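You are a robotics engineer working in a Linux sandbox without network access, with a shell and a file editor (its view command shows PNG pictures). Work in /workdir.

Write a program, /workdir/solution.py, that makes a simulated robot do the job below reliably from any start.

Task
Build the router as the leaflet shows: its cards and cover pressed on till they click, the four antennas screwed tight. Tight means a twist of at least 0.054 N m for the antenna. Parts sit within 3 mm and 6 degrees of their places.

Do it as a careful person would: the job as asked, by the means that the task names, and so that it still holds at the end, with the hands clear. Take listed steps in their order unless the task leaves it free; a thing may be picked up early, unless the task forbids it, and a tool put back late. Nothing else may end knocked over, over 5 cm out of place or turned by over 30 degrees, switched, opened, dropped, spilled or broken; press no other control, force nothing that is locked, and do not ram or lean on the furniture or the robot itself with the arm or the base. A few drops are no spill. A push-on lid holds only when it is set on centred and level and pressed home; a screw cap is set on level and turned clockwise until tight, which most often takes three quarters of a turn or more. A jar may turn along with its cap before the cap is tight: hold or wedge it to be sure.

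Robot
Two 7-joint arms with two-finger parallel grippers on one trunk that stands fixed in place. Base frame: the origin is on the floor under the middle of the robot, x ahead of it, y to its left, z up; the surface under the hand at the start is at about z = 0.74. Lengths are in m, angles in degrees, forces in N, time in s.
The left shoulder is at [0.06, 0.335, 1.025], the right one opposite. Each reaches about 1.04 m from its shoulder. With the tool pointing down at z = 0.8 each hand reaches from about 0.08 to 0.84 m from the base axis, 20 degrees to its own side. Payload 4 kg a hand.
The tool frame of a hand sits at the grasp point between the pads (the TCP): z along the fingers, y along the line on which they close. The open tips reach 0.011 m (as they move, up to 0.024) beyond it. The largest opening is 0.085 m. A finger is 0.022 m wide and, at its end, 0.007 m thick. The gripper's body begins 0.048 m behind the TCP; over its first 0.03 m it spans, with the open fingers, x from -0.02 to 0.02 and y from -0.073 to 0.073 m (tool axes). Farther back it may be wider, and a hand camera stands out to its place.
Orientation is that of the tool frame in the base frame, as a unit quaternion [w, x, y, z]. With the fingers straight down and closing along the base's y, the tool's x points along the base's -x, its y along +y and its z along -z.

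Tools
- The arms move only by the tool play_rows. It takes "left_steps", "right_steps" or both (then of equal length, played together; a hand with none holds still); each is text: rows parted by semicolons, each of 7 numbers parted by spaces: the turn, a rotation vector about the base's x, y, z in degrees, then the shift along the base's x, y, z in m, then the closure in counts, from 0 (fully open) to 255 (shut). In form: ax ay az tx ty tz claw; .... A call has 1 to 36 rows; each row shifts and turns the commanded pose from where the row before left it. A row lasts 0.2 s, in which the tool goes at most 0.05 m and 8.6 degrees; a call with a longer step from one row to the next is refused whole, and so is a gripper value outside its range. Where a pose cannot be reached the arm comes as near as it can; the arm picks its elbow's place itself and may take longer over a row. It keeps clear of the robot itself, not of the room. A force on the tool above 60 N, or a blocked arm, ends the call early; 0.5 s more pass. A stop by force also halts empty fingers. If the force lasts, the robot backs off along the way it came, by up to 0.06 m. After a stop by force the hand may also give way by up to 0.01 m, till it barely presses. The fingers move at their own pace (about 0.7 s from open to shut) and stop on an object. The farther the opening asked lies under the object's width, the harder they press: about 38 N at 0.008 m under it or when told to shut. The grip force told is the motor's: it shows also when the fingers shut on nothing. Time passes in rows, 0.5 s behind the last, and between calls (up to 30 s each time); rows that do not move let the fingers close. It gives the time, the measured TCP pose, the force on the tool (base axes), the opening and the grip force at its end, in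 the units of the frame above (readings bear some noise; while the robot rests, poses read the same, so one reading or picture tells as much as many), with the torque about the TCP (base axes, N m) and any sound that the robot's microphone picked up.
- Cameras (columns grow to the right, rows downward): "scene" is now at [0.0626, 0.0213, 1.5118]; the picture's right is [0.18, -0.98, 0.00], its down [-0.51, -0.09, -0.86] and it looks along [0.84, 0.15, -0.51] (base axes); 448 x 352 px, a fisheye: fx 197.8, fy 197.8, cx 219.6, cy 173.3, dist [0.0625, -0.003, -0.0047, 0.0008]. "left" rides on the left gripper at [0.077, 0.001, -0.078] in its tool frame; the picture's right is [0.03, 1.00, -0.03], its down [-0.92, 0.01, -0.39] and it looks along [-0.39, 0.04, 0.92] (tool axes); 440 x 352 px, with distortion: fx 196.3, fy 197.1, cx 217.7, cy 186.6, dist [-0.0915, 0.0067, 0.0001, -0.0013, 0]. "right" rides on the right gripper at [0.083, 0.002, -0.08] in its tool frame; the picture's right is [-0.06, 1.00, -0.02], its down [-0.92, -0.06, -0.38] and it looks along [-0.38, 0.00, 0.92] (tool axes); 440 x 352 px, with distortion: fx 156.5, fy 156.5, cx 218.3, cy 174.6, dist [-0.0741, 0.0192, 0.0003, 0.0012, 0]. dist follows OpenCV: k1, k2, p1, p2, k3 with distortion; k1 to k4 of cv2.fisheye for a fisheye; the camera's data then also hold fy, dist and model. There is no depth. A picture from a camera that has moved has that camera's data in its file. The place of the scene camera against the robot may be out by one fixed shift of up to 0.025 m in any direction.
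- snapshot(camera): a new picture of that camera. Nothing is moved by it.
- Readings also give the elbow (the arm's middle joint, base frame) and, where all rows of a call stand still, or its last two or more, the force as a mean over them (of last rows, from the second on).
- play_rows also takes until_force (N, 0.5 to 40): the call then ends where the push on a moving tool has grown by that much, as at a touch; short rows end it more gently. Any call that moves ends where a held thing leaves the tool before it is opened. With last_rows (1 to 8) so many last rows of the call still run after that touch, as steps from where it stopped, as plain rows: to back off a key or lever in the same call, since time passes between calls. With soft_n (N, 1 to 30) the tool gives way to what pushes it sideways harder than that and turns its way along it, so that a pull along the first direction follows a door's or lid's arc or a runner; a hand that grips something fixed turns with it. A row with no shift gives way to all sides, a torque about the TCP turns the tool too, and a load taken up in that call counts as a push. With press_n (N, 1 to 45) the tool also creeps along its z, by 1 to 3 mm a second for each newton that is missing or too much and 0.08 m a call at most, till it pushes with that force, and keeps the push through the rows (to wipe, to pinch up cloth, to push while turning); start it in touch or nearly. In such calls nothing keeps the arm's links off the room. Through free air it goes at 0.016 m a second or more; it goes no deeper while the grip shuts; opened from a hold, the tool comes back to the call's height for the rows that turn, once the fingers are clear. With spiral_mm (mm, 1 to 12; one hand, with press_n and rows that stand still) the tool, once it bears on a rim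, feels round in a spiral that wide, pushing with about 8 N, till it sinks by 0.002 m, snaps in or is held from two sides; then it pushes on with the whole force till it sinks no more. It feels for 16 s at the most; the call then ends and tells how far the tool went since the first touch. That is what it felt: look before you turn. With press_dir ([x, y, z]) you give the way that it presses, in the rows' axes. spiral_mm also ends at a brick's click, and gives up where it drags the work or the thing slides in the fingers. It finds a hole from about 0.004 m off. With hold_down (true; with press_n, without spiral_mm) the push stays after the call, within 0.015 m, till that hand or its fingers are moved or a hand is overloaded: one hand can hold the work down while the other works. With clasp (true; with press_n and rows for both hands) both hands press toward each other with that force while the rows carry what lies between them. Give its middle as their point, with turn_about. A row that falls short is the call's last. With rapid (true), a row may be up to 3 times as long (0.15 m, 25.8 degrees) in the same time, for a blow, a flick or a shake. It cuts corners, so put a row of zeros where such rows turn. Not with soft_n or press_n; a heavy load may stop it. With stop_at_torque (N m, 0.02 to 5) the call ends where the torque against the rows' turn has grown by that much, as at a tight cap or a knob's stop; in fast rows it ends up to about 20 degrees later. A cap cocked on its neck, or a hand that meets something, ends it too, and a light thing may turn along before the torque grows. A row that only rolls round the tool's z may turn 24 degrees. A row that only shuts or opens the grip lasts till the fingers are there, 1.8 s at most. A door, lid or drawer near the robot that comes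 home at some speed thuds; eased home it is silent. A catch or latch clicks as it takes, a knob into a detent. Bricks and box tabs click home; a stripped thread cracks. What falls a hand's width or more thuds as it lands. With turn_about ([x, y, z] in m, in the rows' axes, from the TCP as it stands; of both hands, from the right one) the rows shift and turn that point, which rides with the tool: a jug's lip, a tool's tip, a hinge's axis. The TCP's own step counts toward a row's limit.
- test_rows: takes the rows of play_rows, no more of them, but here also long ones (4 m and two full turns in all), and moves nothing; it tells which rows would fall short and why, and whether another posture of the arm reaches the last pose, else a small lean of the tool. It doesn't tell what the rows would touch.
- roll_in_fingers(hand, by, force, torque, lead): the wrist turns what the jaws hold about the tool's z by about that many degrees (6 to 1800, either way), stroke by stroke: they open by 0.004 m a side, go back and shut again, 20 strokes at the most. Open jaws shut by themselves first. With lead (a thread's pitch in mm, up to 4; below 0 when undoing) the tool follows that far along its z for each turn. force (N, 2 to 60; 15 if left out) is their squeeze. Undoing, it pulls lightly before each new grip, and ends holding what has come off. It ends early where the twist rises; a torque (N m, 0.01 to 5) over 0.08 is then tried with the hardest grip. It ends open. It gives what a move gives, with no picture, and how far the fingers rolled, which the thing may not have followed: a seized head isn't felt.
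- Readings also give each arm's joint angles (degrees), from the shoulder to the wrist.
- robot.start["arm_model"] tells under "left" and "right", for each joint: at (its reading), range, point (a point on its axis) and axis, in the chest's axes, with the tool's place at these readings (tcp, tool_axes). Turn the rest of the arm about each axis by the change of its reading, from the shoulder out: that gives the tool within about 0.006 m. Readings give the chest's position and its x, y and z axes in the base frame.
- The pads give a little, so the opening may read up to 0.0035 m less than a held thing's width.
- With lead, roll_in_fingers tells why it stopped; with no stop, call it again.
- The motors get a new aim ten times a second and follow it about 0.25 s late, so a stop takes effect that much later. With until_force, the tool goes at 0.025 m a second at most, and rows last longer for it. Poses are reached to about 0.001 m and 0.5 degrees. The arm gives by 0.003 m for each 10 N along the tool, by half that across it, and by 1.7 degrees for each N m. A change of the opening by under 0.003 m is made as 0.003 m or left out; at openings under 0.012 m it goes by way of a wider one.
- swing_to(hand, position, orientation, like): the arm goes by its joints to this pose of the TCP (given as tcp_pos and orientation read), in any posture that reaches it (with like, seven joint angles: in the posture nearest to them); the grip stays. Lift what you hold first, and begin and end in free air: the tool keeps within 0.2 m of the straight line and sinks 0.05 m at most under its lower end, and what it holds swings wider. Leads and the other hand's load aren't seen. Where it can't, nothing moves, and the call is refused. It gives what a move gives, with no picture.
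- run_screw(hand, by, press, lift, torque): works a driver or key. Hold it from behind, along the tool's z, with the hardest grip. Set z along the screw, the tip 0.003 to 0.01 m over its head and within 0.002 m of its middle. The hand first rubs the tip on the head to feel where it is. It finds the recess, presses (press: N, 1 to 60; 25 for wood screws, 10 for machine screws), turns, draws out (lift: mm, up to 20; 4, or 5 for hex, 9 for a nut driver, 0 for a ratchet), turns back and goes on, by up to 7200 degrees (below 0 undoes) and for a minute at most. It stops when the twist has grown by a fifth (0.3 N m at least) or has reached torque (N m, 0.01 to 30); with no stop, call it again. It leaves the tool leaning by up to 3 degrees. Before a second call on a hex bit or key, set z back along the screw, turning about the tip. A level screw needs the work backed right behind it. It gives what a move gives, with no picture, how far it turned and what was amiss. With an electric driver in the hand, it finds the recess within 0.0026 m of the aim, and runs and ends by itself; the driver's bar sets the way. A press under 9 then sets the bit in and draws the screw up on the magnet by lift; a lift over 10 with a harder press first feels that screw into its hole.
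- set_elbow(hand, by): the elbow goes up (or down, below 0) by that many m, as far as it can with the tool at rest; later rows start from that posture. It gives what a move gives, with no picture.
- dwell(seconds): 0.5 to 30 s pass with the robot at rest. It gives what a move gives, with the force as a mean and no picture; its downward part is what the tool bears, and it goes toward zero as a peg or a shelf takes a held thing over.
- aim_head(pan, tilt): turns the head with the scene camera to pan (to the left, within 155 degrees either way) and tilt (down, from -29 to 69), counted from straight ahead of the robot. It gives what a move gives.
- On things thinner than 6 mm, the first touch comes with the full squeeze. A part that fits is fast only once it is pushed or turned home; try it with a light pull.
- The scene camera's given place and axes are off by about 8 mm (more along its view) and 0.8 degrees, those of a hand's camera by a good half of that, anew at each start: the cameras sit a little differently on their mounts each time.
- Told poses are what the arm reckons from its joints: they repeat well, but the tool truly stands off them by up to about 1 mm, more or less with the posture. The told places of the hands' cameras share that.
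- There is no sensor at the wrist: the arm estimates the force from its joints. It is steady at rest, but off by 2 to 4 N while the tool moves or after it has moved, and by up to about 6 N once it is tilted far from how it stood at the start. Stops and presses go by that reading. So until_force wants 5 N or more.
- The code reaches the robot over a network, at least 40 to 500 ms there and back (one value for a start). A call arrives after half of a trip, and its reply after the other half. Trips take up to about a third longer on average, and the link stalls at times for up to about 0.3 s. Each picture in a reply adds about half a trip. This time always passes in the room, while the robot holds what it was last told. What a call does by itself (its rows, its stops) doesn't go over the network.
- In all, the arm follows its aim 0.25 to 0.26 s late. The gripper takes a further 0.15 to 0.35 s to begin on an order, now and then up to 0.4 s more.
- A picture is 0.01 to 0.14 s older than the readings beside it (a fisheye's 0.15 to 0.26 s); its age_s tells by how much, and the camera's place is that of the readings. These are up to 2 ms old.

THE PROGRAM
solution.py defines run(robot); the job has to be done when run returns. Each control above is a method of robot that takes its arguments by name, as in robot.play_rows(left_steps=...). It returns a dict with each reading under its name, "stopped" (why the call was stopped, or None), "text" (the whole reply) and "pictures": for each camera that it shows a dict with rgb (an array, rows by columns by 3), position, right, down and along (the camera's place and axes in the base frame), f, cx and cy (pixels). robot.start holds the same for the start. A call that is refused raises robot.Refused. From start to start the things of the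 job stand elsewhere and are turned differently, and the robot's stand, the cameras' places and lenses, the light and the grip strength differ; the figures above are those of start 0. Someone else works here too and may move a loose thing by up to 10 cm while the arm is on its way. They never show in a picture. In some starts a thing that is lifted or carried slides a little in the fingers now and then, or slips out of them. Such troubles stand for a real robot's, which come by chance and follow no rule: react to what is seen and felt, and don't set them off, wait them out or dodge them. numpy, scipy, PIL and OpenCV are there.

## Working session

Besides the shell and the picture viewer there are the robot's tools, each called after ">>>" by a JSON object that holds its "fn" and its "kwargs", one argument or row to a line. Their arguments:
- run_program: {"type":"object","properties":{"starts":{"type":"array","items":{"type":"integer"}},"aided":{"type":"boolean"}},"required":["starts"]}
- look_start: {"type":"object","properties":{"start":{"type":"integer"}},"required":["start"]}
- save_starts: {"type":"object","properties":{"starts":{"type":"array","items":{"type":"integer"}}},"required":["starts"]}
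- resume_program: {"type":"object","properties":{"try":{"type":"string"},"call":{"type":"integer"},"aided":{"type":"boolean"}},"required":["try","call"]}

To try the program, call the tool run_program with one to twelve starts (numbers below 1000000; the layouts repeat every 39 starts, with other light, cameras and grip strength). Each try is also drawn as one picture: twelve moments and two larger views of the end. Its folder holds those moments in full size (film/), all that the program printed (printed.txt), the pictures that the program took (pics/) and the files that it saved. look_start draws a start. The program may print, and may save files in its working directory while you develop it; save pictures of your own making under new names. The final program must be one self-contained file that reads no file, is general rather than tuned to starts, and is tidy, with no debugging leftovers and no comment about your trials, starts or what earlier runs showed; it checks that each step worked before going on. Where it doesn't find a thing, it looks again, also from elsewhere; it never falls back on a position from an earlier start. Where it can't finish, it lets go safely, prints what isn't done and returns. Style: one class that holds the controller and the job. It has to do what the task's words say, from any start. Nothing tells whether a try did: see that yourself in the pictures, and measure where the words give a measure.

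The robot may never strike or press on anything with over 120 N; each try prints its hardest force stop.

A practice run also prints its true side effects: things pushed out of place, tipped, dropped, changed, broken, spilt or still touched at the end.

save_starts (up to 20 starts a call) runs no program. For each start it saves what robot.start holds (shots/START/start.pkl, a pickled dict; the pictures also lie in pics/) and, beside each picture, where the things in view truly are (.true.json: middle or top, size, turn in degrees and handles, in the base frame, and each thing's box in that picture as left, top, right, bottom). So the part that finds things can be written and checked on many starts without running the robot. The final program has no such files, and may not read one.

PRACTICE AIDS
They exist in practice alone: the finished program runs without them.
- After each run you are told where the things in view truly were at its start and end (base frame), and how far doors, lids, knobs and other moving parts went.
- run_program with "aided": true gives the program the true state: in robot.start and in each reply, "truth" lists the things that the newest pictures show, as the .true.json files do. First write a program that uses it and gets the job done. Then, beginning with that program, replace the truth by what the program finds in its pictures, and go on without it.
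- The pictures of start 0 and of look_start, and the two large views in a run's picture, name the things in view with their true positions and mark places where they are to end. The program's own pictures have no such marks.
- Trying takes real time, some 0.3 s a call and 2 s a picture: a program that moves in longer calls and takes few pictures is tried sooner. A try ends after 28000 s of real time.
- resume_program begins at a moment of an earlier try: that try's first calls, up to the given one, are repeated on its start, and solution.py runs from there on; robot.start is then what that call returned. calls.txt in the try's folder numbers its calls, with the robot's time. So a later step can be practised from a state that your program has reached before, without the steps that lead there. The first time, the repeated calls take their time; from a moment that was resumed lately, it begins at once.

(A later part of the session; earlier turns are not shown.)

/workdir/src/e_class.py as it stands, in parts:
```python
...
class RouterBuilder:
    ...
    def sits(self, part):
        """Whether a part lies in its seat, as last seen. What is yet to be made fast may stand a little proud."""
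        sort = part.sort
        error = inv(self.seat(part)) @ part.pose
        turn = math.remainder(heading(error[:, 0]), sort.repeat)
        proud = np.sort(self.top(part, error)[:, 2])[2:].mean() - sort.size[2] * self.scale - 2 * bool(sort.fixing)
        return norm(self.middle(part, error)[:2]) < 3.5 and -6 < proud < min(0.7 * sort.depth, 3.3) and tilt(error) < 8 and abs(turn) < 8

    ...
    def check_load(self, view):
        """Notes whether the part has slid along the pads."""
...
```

```bash
cd /workdir && cat > lg2.sh <<'E'
#!/bin/bash
# lg2.sh run fromPic toPic : compact log
awk -v a=$2 -v b=$3 '/^\[/{p=substr($2,2)+0; if(p>=a&&p<=b)print}' runs/$1/moves.txt | grep -v "until_force\|line_up\|check_base\|swing\|sits.*False\|refine [a-z ]* 0.[0-4]" | sed -E 's/ t[0-9]+\]//; s/  +/ /g; s/stopped in row.*F \[/F [/; s/check_load.*post/load/; s/(small heat sink|light guide|antenna) //; s/ yaw [-0-9.]+//' | awk '!/refine/||!s[$2]++' | cut -c1-${4:-120}
E
chmod +x lg2.sh; ./lg2.sh 019_start13 336 348; echo; ./lg2.sh 019_start2 532 545; echo; ./lg2.sh 019_start13 160 168
```

```text
[1053 p338 refine 0.77 3 [808. 27. 764.] err [-1.7 1.5 -0.5] tilt 90.0/90
[1053 p338 pick_out 0.80
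[1059 p341 refine 0.75 3 [735. 142. 764.] err [-0.7 -0.3 -0.5] tilt 90.0/90
[1059 p341 plan left cost 20.3 w 12 open 16 lean 47 -> left cost 10.3 w 12 open 28 lean 45 cramped False
[1061 p342 refine 0.71 4 [735. 142. 764.] err [-0.7 -0.5 -0.5] tilt 90.0/90
[1066 p342 feel [ 0.48 -0.63 -0.05 0.04 0.14 0.26]
[1068 p342 take True 11.6 [ -6. 65. -30. 67. -21. 25. 73.]
[1070 p342 feel [-0.86 1.28 0.2 0.1 -0.16 0.16]
[1078 p345 refine 0.81 3 [ 644. -193. 764.] err [-1.1 0.2 -0.5] tilt 90.0/90
[1078 p345 plan right cost 7.4 w 12 open 28 lean -45 -> right cost 7.7 w 12 open 28 lean 45 True
[1082 p346 refine 0.76 4 [ 645. -193. 764.] err [-0.8 0.3 -0.5] tilt 90.0/90
[1084 p346 feel [-0.72 0.39 0.44 0.08 -0.02 -0.27]
[1086 p346 take True 12.0 [-19. 64. 5. 60. -45. 82. -49.]
[1088 p347 load err [0.1 0.3 0.1] tilt 0.3/1
[1092 p347 feel [ 0.48 0.23 5.99 0.49 -0.35 -0.04]
[1093 p347 play_ r {'press_n': 8, 'spiral_mm': 3, 'press_dir': [0, 0, -1]} {'the right tool went since the first touch':
[1093 p347 lower False
[1095 p348 load err [ 3. 1.5 -2.7] tilt 0.2/3
[1100 p348 feel [-0.85 -0.28 -0.51 -0.11 0.55 0.09]
[1100 p348 lower True

[1621 p534 refine 0.76 3 [694. 58. 771.] err [-2.2 0.3 -1. ] tilt 103.0/103
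[1621 p534 pick_out 0.77
[1627 p537 refine 0.74 3 [694. 58. 772.] err [-1.8 0.4 -0.7] tilt 103.1/103
[1627 p537 plan left cost 11.8 w 12 open 28 lean 32 -> left cost 10.5 w 12 open 28 lean 45 cramped False
[1629 p538 refine 0.75 4 [695. 58. 771.] err [-1.5 0.4 -1. ] tilt 103.1/103
[1633 p538 feel [-0.01 0.02 -0.15 0.15 0.09 0.08]
[1635 p538 take True 11.6 [ 39. 67. 29. 51. 5. 54. -74.]
[1638 p538 feel [ 1.5 -0.45 -0.28 0.14 -0.05 -0.02]
[1646 p541 refine 0.79 3 [ 596. -182. 749.] err [-1.4 0.8 -0.6] tilt 90.0/90
[1646 p541 plan right cost 7.3 w 12 open 28 lean -45 -> right cost 7.8 w 12 open 28 lean 45 True
[1650 p542 refine 0.77 4 [ 597. -182. 749.] err [-1.2 0.8 -0.6] tilt 90.0/90
[1653 p542 feel [ 0.57 0.02 -0.08 0.08 -0.19 0.05]
[1655 p542 take True 11.6 [-25. 58. -4. 80. -42. 67. -44.]
[1657 p543 load err [-0.5 1.3 -0.3] tilt 0.2/0
[1661 p543 feel [ 0.27 0. 5.89 0.04 -0.26 0.06]
[1662 p543 play_ r {'press_n': 8, 'spiral_mm': 3, 'press_dir': [0, 0, -1]} {'the right tool went since the first touch':
[1662 p543 lower False
[1664 p544 load err [ 0.5 1.5 -2.4] tilt 0.7/2
[1669 p544 feel [-0.28 -0.22 0.69 -0.13 0.32 0.3 ]
[1669 p544 lower True

[550 p162 refine 0.83 3 [774. -26. 764.] err [-0.7 -0.1 -0.5] tilt 90.0/90
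[550 p162 pick_out 0.83
[556 p165 refine 0.80 3 [774. -26. 764.] err [-0.7 -0.4 -0.5] tilt 90.0/90
[556 p165 plan right cost 12.0 w 12 open 18 lean -21 -> right cost 10.0 w 12 open 28 lean 75 cramped True
[560 p166 refine 0.80 4 [774. -26. 764.] err [-0.6 -0.4 -0.5] tilt 90.0/90
[560 p166 take False 18.1 [ 11. 58. 11. 56. -30. 55. -73.]
```

```bash
cd /workdir && wc -l src/*.py && cat src/e_class.py
```

```text
  137 src/a_geo.py
  174 src/b_shapes.py
  185 src/c_fit.py
  109 src/d_search.py
  705 src/e_class.py
 1310 total


# ---------------------------------------------------------------- the controller and the job

INSIDE = ["main board", "blue card", "red card", "yellow card", "small heat sink", "copper heat sink",
          "light guide", "battery", "fan"]
SIDES = [(0, 0), (10, 30), (10, -30)]
TALL_SIDES = [(0, 0), (45, -25), (45, 25)]


class RouterBuilder:
    """Finds the parts with the hands' cameras and fits them in the leaflet's order."""

    def __init__(self, robot):
        self.robot, self.now, self.clicked = robot, robot.start, False
        self.hand = "right"
        self.arms = {}
        for hand, side in HANDS.items():
            shoulder = np.add(robot.start["arm_model"][hand]["point"][1], robot.start["chest position"]) * 1000
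            bracket = inv(self.pose(hand)) @ camera_pose(robot.start["pictures"][hand])
            self.arms[hand] = Record(shoulder=shoulder, bracket=bracket, mount=np.eye(4), aim=self.pose(hand), opening=WIDE,
                                     home=frame((400, 420 * side, 1050)) @ spin(180) @ DOWN, white=None, whiter=None)
        self.scale, self.mat, self.load = 0.96, None, None
        self.parts = [Record(name=name, sort=sort, pose=None, seat=None, done=False, tries=0, ghosts=[], misses=[])
                      for name, sort in KINDS.items() for _ in sort.seats or [None]]
        self.shell = self.parts[0]

    # ------------------------------------------------------------ what is where

    @property
    def arm(self):
        return self.arms[self.hand]

    @property
    def zoom(self):
        return np.diag([self.scale] * 3 + [1])

    def named(self, *names):
        return [part for part in self.parts if part.name in names]

    def middle(self, part, pose=None):
        return carry(part.pose if pose is None else pose, UP * part.sort.size[2] * self.scale / 2)

    def top(self, part, pose):
        """The corners of a part's top."""
        return carry(pose @ self.zoom @ part.sort.box, CUBE[1::2])

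    def seat(self, part):
        return self.named(part.sort.base)[0].pose @ frame(np.multiply(part.seat, self.scale))

    def near_seat(self, part, pose, within):
        return bool(part.seat) and norm(self.seat(part)[:2, 3] - self.middle(part, pose)[:2]) < within

    def sits(self, part):
        """Whether a part lies in its seat, as last seen. What is yet to be made fast may stand a little proud."""
        sort = part.sort
        error = inv(self.seat(part)) @ part.pose
        turn = math.remainder(heading(error[:, 0]), sort.repeat)
        proud = np.sort(self.top(part, error)[:, 2])[2:].mean() - sort.size[2] * self.scale - 2 * bool(sort.fixing)
        return norm(self.middle(part, error)[:2]) < 3.5 and -6 < proud < min(0.7 * sort.depth, 3.3) and tilt(error) < 8 and abs(turn) < 8

    def others(self, part):
        """The things that may hide a part: all that are known, but for those that it may have been put on."""
        return [other for other in self.parts if other.pose is not None and other is not part
                and not (part.tries and other.name in ("shell", "main board"))]

    def neighbours(self, part, within):
        """The loose parts that lie less than some way from a part, the nearest first."""
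        def gap(other):
            return gaps(part.pose @ self.zoom @ part.sort.box[None], other.pose @ self.zoom @ other.sort.box, within)[0]

        return sorted((other for other in self.parts[1:] if other is not part and not other.done and gap(other) < within), key=gap)

    def blocks(self, but=None):
        """The boxes of all that is known to stand on the bench."""
        return [box for part in self.parts if part.pose is not None and part is not but
                for box in part.pose @ self.zoom @ part.sort.blocks]

    def obstacles(self, but=None):
        if self.mat is None:
            return np.array([block((200, 1200), (-900, 900), (0, 900))])
        unseen = [UNSEEN] * all(part.pose is None for part in self.named("antenna"))
        return np.array(self.blocks(but) + [self.mat @ self.zoom @ box for box in [*BENCH, *unseen]])

    def clearance(self, poses):
        """How near the hand and its load come to anything in these poses."""
        boxes = gripper(self.arm.opening)
        if self.load:
            boxes = np.r_[boxes, inv(self.load.tool) @ self.zoom @ self.load.part.sort.blocks]
        theirs = self.obstacles(self.load and self.load.part)
        if self.mat is not None:
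            theirs = np.r_[theirs, [self.mat @ LEAFLET]]
        return gaps(np.array(poses)[:, None] @ boxes, theirs).min()

    # ------------------------------------------------------------ moving

    def pose(self, hand=None):
        w, x, y, z = self.now[f"{hand or self.hand}_orientation"]
        return frame(np.multiply(self.now[f"{hand or self.hand}_tcp_pos"], 1000),
                     Rotation.from_quat([x, y, z, w]).as_rotvec(degrees=True))

    def width(self):
        return max(self.now[f"{self.hand}_gripper_width"] * 1000, 0)

    def posture(self, hand, pose):
        """The joint angles that give a pose with the elbow up; None if they come near a limit or a straight wrist."""
        upper, fore, wrist = 421, 314, 309.5
        reach = carry(pose, (0, 0, -wrist)) - self.arms[hand].shoulder
        span = norm(reach)
        if not 280 < span < 722:
            return None
        elbow = math.acos((span ** 2 - upper ** 2 - fore ** 2) / (2 * upper * fore))
        pitch = math.acos(reach[2] / span) - math.atan2(fore * math.sin(elbow), upper + fore * math.cos(elbow))
        pitch, elbow, side = math.degrees(pitch), math.degrees(elbow), HANDS[hand]
        rest = nod(-pitch - elbow) @ spin(-heading(reach)) @ pose
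        joints = [-side * heading(reach), pitch, 0, elbow, side * heading(rest[:2, 2]), tilt(rest), -side * heading(rest[2, :2])]
        return joints if rest[0, 2] > 0.3 and joints[5] < 110 and abs(joints[6]) < 145 else None

    def play(self, poses, **options):
        """Moves the working hand through poses, one to a row. Tells whether it got to the last."""
        arm = self.arm
        claw = round(255 * (1 - arm.opening / WIDE))
        for first in range(0, len(poses), 36):
            rows = []
            for pose in poses[first:first + 36]:
                step, arm.aim = step_between(arm.aim, pose), pose
                rows.append("%.4f %.4f %.4f %.6f %.6f %.6f %d" % (*step[3:], *step[:3] / 1000, claw))
            self.now = self.robot.play_rows(**{f"{self.hand}_steps": ";".join(rows)}, **options)
            self.clicked |= any(sound in str(self.now.get("heard")) for sound in ("snap", "click"))
            if self.load:
                self.load.part.pose = self.pose() @ inv(self.load.tool)
            if self.now["stopped"] or "press_n" in options or norm(step_between(arm.aim, self.pose())) > 6:
                arm.aim = self.pose()
                return False
        return True

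    def swing(self, pose):
        x, y, z, w = Rotation.from_matrix(pose[:3, :3]).as_quat().tolist()
        self.now = self.robot.swing_to(hand=self.hand, position=(pose[:3, 3] / 1000).tolist(), orientation=[w, x, y, z],
                                       like=self.posture(self.hand, pose))
        self.arm.aim = pose

    def route(self, start, end, pace=40):
        """Poses along a straight line, on which the wrist rolls the way that keeps it off its stops."""
        ends = []
        for pose in (start, end):
            lean = bend(-UP, pose[:3, 2])
            outward = heading(pose[:3, 3] - self.arm.shoulder)
            roll = heading((spin(-outward) @ frame(turn=-lean) @ pose)[:, 0])
            ends.append(np.r_[pose[:3, 3], lean, outward + roll])
        way = ends[1] - ends[0]
        count = math.ceil(max(norm(way[:3]) / pace, (norm(way[3:6]) + abs(way[6])) / 8.4, 0.5))
        return [frame(at[:3], at[3:6]) @ spin(at[6] + 180) @ DOWN for at in np.linspace(*ends, count + 1)[1:]]

    def shift(self, by, pace=15, **options):
        return self.play(self.route(self.arm.aim, frame(by) @ self.arm.aim, pace), **options)

    def set_fingers(self, opening):
        self.arm.opening = min(opening, WIDE)
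        self.play([self.arm.aim])

    def path(self, goal):
        """The lowest way to a goal, up, across and down, that is clear and within reach."""
        start, best = self.arm.aim, None
        for height in min(start[2, 3], goal[2, 3]) + np.arange(0, 300, 20):
            up, over = (raised(pose, max(height - pose[2, 3], 0)) for pose in (start, goal))
            merit = min(self.clearance([up] + self.route(up, over, 12)), 10)
            merit -= 3 * sum(self.posture(self.hand, pose) is None for pose in [up] + self.route(up, over))
            if best is None or merit > best[0] + 1:
                best = merit, up, over
            if merit == 10:
                break
        corners = [start, *best[1:], goal]
        return [pose for here, there in zip(corners, corners[1:]) if norm(step_between(here, there)) > 1e-3
                for pose in self.route(here, there) + [there]] or [goal]

    def travel(self, goal):
        """Takes the working hand to a pose through free air. Tells whether it got there, with its load."""
        for attempt in range(3):
            if self.play(self.path(goal)):
                return self.holding() or not self.load
            if self.load and not self.holding():
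                return False
            if attempt:
                self.shift(UP * max(self.arm.home[2, 3] - self.arm.aim[2, 3], 20))
                self.swing(self.arm.home)
        return False

    def go_home(self):
        self.travel(self.arm.home)
        if abs(self.now[f"{self.hand}_joint angles"][2]) > 20:
            self.swing(self.arm.home)

    def use(self, hand):
        """Makes a hand the working one; the other gets out of its way."""
        if hand != self.hand:
            self.go_home()
            self.hand = hand

    def line_up(self, target, way):
        """Comes in to a pose from the side of `way`, and again with a better aim while the arm's friction leaves it off."""
        aim = target
        for _ in range(4):
            steps = [frame(way * height) @ aim for height in (9, 6, 3, 1, 0)]
            self.play(self.route(self.arm.aim, steps[0]) + steps)
            error = step_between(self.pose(), target)
            if not 0.3 < norm(np.cross(error[:3], way)) < 4:
                return
            aim = placed(frame(turn=error[3:] * 0.7) @ aim, aim[:3, 3] + error[:3] * 0.9)

    def feel(self, goal, way, past, pace=1.0):
        """Goes on to `past` beyond a goal unless something is touched. Gives how far short of the goal it ends."""
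        short = (self.pose() - goal)[:3, 3] @ way
        while True:
            through = self.shift(-way * (short + past), pace, until_force=6)
            before, short = short, (self.pose() - goal)[:3, 3] @ way
            if through or short < 1.5 or before - short < 0.7:
                return short

    # ------------------------------------------------------------ looking

    def picture(self):
        """A view from the working hand, in which its own fingers are marked as not clear."""
        arm = self.arm
        view = straighten(self.robot.snapshot(camera=self.hand)["pictures"][self.hand])
        view.camera = view.told @ arm.mount
        view.clear &= 1 - cv2.dilate(shadow(view, self.pose() @ gripper(self.width())[:-1]), np.ones((3, 3)))
        teal = None if arm.whiter is None else self.mat_colour(view)
        view.white = arm.white = arm.white if teal is None else np.float32(teal * arm.whiter)
        return view

    def mat_colour(self, view):
        colours, valid = plan_view(view, self.mat @ frame((0, -38, 0)), 390, 140, 6, view.clear & 1 - shadow(view, self.blocks()))
        return np.median(colours[valid > 0], axis=0) + 1 if valid.sum() > 150 else None

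    def vantage(self, point, distance, outward, across, roll):
        """The reachable, free pose nearest to one from which the camera sees a point from a given side."""
        facing = spin(heading(point - self.arm.shoulder))
        for more, farther in sorted(itertools.product(range(-60, 61, 4), range(0, 200, 20)), key=lambda c: abs(c[0]) + c[1] / 8):
            sight = facing @ frame(turn=(across, -outward - more, 0))
            pose = sight @ spin(180 + roll) @ nod(13) @ DOWN
            pose = placed(pose, point + sight[:3, 2] * (distance + farther) - carry(pose, self.arm.bracket[:3, 3]))
            if self.posture(self.hand, pose) and self.clearance([pose]) > 14:
                return pose
        return self.arm.home

    def look(self, point, distance, outward=0, across=0, roll=0):
        self.arm.opening = WIDE
        self.travel(self.vantage(point, distance, outward, across, roll))
        return self.picture()

    def look_round(self, point, distance, sides):
        """Views of a point from several sides, by the working hand if it is near enough."""
        if norm((point - self.arm.shoulder)[:2]) > 840:
            self.use(min(HANDS, key=lambda hand: norm(point - self.arms[hand].shoulder)))
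        return [self.look(point, distance, *side) for side in sides]

    def sights(self, part, pose, views):
        """Pairs each view with the pixels in which nothing known can hide the part. In a socket only its top counts."""
        whole = pose @ self.zoom @ part.sort.box
        boxes = [box for other in self.others(part) for box in other.pose @ self.zoom @ other.sort.blocks]
        sights = [(view, view.clear & 1 - shadow(view, [box for box in boxes if may_hide(box, whole, view.camera[:3, 3])]))
                  for view in views]
        if part.name in INSIDE and self.near_seat(part, pose, 8) and tilt(pose) < 25:
            x, y, z = part.sort.size / (2, 2, 1) + ((-2, -2, -11) if part.name == "main board" else 4)
            top = pose @ self.zoom @ block((-x, x), (-y, y), (z - 5, z - 1))
            return [(view, clear & shadow(view, [top])) for view, clear in sights]
        return sights

    def resting(self, part, pose):
        """The pose, flat on the table, on the mat or in its seat, that a part seen in about this pose would have."""
        middle = self.middle(part, pose)
        on_mat = np.abs(carry(inv(self.mat @ self.zoom @ BENCH[1]), middle)[:2]).max() < 1
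        floor = self.seat(part)[2, 3] if self.near_seat(part, pose, 8) else self.mat[2, 3] - 8 * self.scale * (not on_mat)
        return frame((*middle[:2], floor)) @ grounded(pose, part.sort.size * self.scale)

    def trust(self, part, pose):
        """What a sighting is worth: less inside something else, where the leaflet may stand, or where it misled before."""
        boxes = pose @ self.zoom @ part.sort.blocks
        at_home = part.seat and norm((pose - self.seat(part))[:3, 3]) < 9
        sunk = not at_home and gaps(boxes, np.array(self.blocks(part) + list(self.mat @ self.zoom @ BENCH[:2]))).min() < -4
< truncated lines 289-430 >
...edian([white / self.mat_colour(view) for white, view in zip(whites, views)], axis=0)

    # ------------------------------------------------------------ planning

    def holds(self, part, pose, options):
        """For each grip and hand, the best way to hold a part that lies in a pose; with endless cost if there is none."""
        rooms = np.array([2, 3.5, 5.5, 8, 11])
        obstacles = self.obstacles(part)
        obstacles = obstacles[gaps(obstacles, pose @ self.zoom @ part.sort.box, 250.0) < 250]
        likes = np.array([pose @ spin(turn) for turn in range(0, 360, part.sort.repeat)])
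        found = []
        for grip in options:
            best = {hand: Record(cost=math.inf) for hand in HANDS}
            for like, tool in zip(likes, likes @ grip.tool):
                postures = {hand: self.posture(hand, tool) for hand in HANDS if tool[2, 2] < 0.05 and abs(tool[2, 1]) < 0.6}
                hands = [hand for hand, joints in postures.items() if joints and self.posture(hand, raised(tool, 50))]
                if not hands:
                    continue
                boxes = tool @ np.array([gripper(min(round(grip.width + 2 * room, 1), WIDE)) for room in rooms])
                spare = np.minimum.accumulate(gaps(boxes, obstacles, 1.0).min(1)) + 0.2
                misses = sum(norm((tool - missed)[:3, 3]) < 15 and abs(tool[:, 1] @ missed[:, 1]) > 0.9 for missed in part.misses)
                room = rooms[max((spare > 0).sum() - 2 * misses, 1) - 1]
                cost = (grip.cost / 2 + 25 / room ** 2 + 3 * misses + 6 * max(-spare[0], 0) + 8 * tool[2, 1] ** 2
                        - gaps(boxes[0], self.mat @ LEAFLET, 0.0).sum() / 25)
                for hand in hands if spare[0] > -2.5 else ():
                    total = cost + (postures[hand][6] / 130) ** 2 + 0.3 * (hand != self.hand)
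                    if total < best[hand].cost:
                        best[hand] = Record(cost=total, hand=hand, grip=grip, pose=like, opening=grip.width + 1.3 * room + 2)
            found += best.values()
        return found

    def rests(self, part):
        """Poses at a free spot of the mat in which a part may be put down, to take it anew."""
        size = part.sort.size * self.scale
        others = np.array(self.blocks(part) + list(self.mat @ self.zoom @ BENCH[2:]))
        spots = np.array([self.mat @ frame((x, y, 0)) for x in range(-100, 301, 20) for y in (-140, -30)])
        room = gaps(spots @ block((-1, 1), (-1, 1), (0, 10)), others, norm(size) / 2 + 25)
        spot = spots[np.argmax(room - np.abs(spots[:, 1, 3]) / 20)]
        faces = [np.eye(4)] * (part.name != "antenna")
        if tilt(part.pose) > 45:
            faces += [nod(90) @ spin(turn) for turn in range(0, part.sort.repeat, 90)]
        return [spot @ spin(turn) @ grounded(face, size) for face in faces for turn in range(0, 360 if tilt(face) else part.sort.repeat, 45)]

    def plan(self, part, aside=False):
        """The first of the fewest and easiest moves that bring a part to its seat, or else `aside` to a free spot."""
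        options = grips(part.sort, self.scale, tilt(part.pose) > 45)
        holds = [self.holds(part, pose, options) for pose in (part.pose, self.rests(part)[0] if aside else self.seat(part))]
        if min(first.cost + last.cost for first, last in zip(*holds)) > 11:
            holds += [self.holds(part, pose, options) for pose in self.rests(part)]
        costs = np.array([[hold.cost for hold in row] for row in holds])
        moves = costs[:, None] + costs + 5
        to_go = np.array([math.inf, 0] + [0 if aside else math.inf] * (len(holds) - 2))
        for _ in range(3):
            to_go = np.minimum(to_go, (moves.min(2) + to_go).min(1))
        total = moves[0] + to_go[:, None]
        stop, choice = np.unravel_index(total.argmin(), total.shape)
        return Record(first=holds[0][choice], last=holds[stop][choice], seating=stop == 1 and not aside,
                      cost=total.min(), cramped=costs[0].min() > 9)

    # ------------------------------------------------------------ handling

    def holding(self):
        return bool(self.load) and abs(self.width() - self.load.width) < 4.5

    def let_go(self, opening, rise):
        self.load = None
        self.set_fingers(opening)
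        self.shift(rising(self.arm.aim) * rise)

    def take(self, part, hold, views):
        """Picks a part up, after a last look that it still lies there. Tells whether the fingers got hold of it."""
        self.use(hold.hand)
        part.pose, grip = hold.pose, hold.grip
        way, bite = rising(part.pose @ grip.tool), part.sort.size[2] - part.sort.lows[0]
        self.arm.opening = min(hold.opening, WIDE)
        goal = part.pose @ grip.tool
        if self.travel(frame(way * (bite + 22)) @ goal):
            view = self.picture()
            pose = self.refine(part, part.pose, views + [view])[1]
            score = resemblance(part.sort.shape, pose, self.scale, self.sights(part, pose, [view]))
            if score < 0.3 or norm((pose @ grip.tool - goal)[:3, 3]) > 6:
                return False
            part.pose, goal = pose, pose @ grip.tool
            self.line_up(frame(way * (bite + 6)) @ goal, way)
            if self.feel(goal, way, 0, 2) < max(2.2, 0.35 * bite):
                self.set_fingers(0)
                error = twist(inv(goal) @ self.pose()) * (1, 0, 1, 0, 1, 0)
                self.load = Record(part=part, width=grip.width, tool=grip.tool @ frame(error[:3], error[3:]))
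                if self.holding():
                    self.shift(UP * 30, 8)
                    return True
            self.let_go(hold.opening, bite + 14)
        part.misses.append(goal)
        return False

    def check_load(self, view):
        """Notes whether the part has slid along the pads."""
        part, across = self.load.part, self.pose()[:3, 1]
        seen = fit(part.sort.shape, part.pose, self.scale, self.sights(part, part.pose, [view]), (2, 2), (1.1, 0.5)).pose
        slide = (seen - part.pose)[:3, 3]
        slide -= across * (across @ slide)
        if norm(slide) > 2:
            part.pose = frame(slide) @ part.pose
            self.load.tool = inv(part.pose) @ self.pose()

    def lower(self, part, hold):
        """Lowers the load into its seat, feeling round for it if it comes down on the rim. Tells whether it went in."""
        depth, turn = part.sort.depth * self.scale, spin(round(heading((inv(self.seat(part)) @ hold.pose)[:, 0]) / 15) * 15)
        if not self.travel(raised(self.seat(part) @ turn @ self.load.tool, depth + 12)):
            return False
        view = self.picture()
        self.check_load(view)
        self.check_base(part, [view])
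        goal = self.seat(part) @ turn @ self.load.tool
        enough = 0.4 * depth + (1.1 if part.sort.fixing else 0.4)
        self.line_up(raised(goal, depth + 2.5), UP)
        if self.feel(goal, UP, 5) > enough and self.holding():
            self.play([self.arm.aim] * 3, press_n=8, spiral_mm=3, press_dir=[0, 0, -1])
        return (self.pose() - goal)[2, 3] < enough + 0.3

    def put(self, part, hold, seating):
        """Carries the load to its seat or to a free spot and sets it down there."""
        for _ in range(3):
            if not self.holding():
                break
            if seating:
                if self.lower(part, hold):
                    break
            elif self.travel(raised(hold.pose @ self.load.tool, 12)):
                self.feel(hold.pose @ self.load.tool, UP, 10)
                break
        if self.holding():
            self.let_go(min(hold.opening, hold.grip.width + 9), part.sort.size[2] - part.sort.lows[0] + 20)
        else:
            self.load = None
            part.pose = self.resting(part, part.pose)

    def move(self, part, plan, views):
        if plan.cost < math.inf and self.take(part, plan.first, views):
            part.tries, part.ghosts, self.clicked = part.tries + 1, [], False
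            self.put(part, plan.last, plan.seating)
        else:
            part.ghosts.append(self.middle(part))

    def press(self, part):
        """Presses a part home with the shut fingertips. Tells whether it clicked or, if it has no catch, went down."""
        top, catch = self.top(part, part.pose).mean(0), part.sort.fixing == "click"
        for lean, hand in sorted(itertools.product(range(0, 50, 5), HANDS), key=lambda c: c[0] + 22 * (c[1] != self.hand)):
            pose = spin(heading(top - self.arms[hand].shoulder) + 180) @ nod(lean) @ DOWN
            pose = placed(pose, top - carry(pose, (-min(lean, 11), 0, fingertip(0))))
            if self.posture(hand, pose) and self.posture(hand, raised(pose, 30)):
                break
        self.use(hand)
        self.arm.opening = 0
        if self.travel(raised(pose, 14)) and self.feel(pose, UP, 6, 1.5) < 7:
            for force in (22, 30, 38, 45):
                if not self.clicked:
                    self.play([self.arm.aim] * 6, press_n=force, press_dir=[0, 0, -1])
            if catch and not self.clicked:
                self.play([raised(self.arm.aim, -force * GIVE) for force in (15, 30, 40, 47, 52, 52, 52, 25, 0)])
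        proud = (self.pose() - pose)[2, 3]
        self.shift(UP * 40)
        return self.clicked if catch else proud < 2.2

    def height(self, part):
        """How high a standing antenna's foot is, measured the same way each time."""
        sights = self.sights(part, part.pose, self.look_round(self.middle(part), 190, TALL_SIDES[1:]))
        return fit(part.sort.shape, raised(part.pose, -1.5), self.scale, sights, (2, 2, 4, 1, 1), (1.1, 0.5, 0.3)).pose[2, 3]

    def turn(self, part, angle):
        """Turns an antenna clockwise, stroke by stroke, in a grip that slips once it is tight."""
        hand, poses = self.strokes(part)
        self.use(hand)
        self.arm.opening = 26
        middle = len(poses) // 2
        reached = self.travel(raised(poses[middle], 35)) and self.feel(poses[middle], UP, 0, 4) < 4
        if reached:
            self.play(poses[middle::-1])
            for _ in range(math.ceil(angle / 8.4 / (len(poses) - 1))):
                self.set_fingers(12 * self.scale - 3)
                self.play(poses[1:])
                self.set_fingers(22)
                self.play(poses[-2::-1])
        self.shift(UP * 35)
        return reached

    def strokes(self, part):
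        """The hand, and its poses, for the longest clockwise stroke on an antenna that stands on its stud."""
        obstacles, found = self.obstacles(part), []
        for hand, grip in itertools.product(HANDS, grips(part.sort, self.scale, False)):
            facing = frame(part.pose[:3, 3]) @ spin(heading(part.pose[:3, 3] - self.arms[hand].shoulder) + 180)
            poses = []
            for turn in np.arange(4.2, 110, 8.4):
                ends = np.array([facing @ spin(sign * turn) @ grip.tool for sign in (1, -1)])
                if not all(self.posture(hand, raised(end, 15)) for end in ends) or gaps(ends[:, None] @ gripper(26), obstacles).min() < 5:
                    break
                poses = [ends[0], *poses, ends[1]]
            found.append((len(poses) - grip.cost - 3 * (hand != self.hand), hand, poses))
        return max(found, key=lambda item: item[0])[1:]

    def screw(self, part):
        """Screws an antenna on till more turning takes it no lower. Tells whether it went down and came tight."""
        heights = [self.height(part)]
        for angle in (1200, 450, 450, 450):
            if self.turn(part, angle):
                heights.append(self.height(part))
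                if heights[0] - heights[-1] > 1 and heights[-2] - heights[-1] < 0.4:
                    return True
        return False

    # ------------------------------------------------------------ the job

    def install(self, part):
        """Brings a part to its seat and makes it fast, going by where it is seen to be before each move."""
        self.clicked, part.done = part.done, False
        for _ in range(10):
            views = self.locate(part)
            if self.near_seat(part, part.pose, 30):
                self.check_base(part, views)
            if self.sits(part):
                part.pose = self.resting(part, part.pose)
                if part.sort.fixing == "screw":
                    part.done = self.screw(part)
                    return
                part.done = not part.sort.fixing or self.press(part)
                if part.done:
                    return
                views = self.locate(part)
            plan = self.plan(part)
            crowd = [other for other in self.neighbours(part, 25) if not other.tries and len(other.misses) < 2]
            if plan.cramped and crowd:
                views = self.locate(crowd[0])
                self.move(crowd[0], self.plan(crowd[0], aside=True), views)
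                crowd[0].tries += 1
            else:
                self.move(part, plan, views)
        raise RuntimeError(f"the {part.name} won't go into its place")

    def install_all(self, name):
        for seat in KINDS[name].seats:
            part = min((part for part in self.named(name) if not part.seat), key=lambda part: norm((part.pose - self.mat)[:2, 3]))
            part.seat = seat
            self.install(part)

    def check_inside(self):
        """Looks once more, before the cover hides them, that the parts are still in their seats."""
        views = self.look_round(self.middle(self.shell), 210, SIDES)
        for part in self.named(*INSIDE[1:]):
            score, pose = self.refine(part, part.pose, views)
            if score < 0.35 or not self.near_seat(part, pose, 5):
                self.install(part)

    def survey(self):
        for self.hand in ("left", "right"):
            self.swing(self.arm.home)
        self.find_shell()
        self.calibrate("right", (10, 10, 15, FIXED, FIXED, 3, 4))
        self.calibrate("left", (1, 1, 0.5, FIXED, FIXED, 0.3))
        self.find(self.named("antenna"), [(-290, 30)])
        self.find(self.named("cover"), [(-280, -80)])
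        self.use("right")
        self.find(self.named(*INSIDE), [(240, 90), (400, 90), (400, -110), (240, -110), (50, -150)])

    def build(self):
        try:
            self.survey()
            for name in INSIDE:
                self.install_all(name)
            self.check_inside()
            self.install_all("cover")
            self.install_all("antenna")
        except (RuntimeError, self.robot.Refused) as trouble:
            print(f"Stopped: {trouble}.")
            if self.holding():
                self.feel(raised(self.arm.aim, -300), UP, 0, 3)
                self.let_go(self.load.width + 10, 40)
        self.go_home()
        missing = [part.name for part in self.parts[1:] if not part.done]
        print("Not done: " + ", ".join(missing) + "." if missing else "The router is built.")


def run(robot):
    RouterBuilder(robot).build()
```

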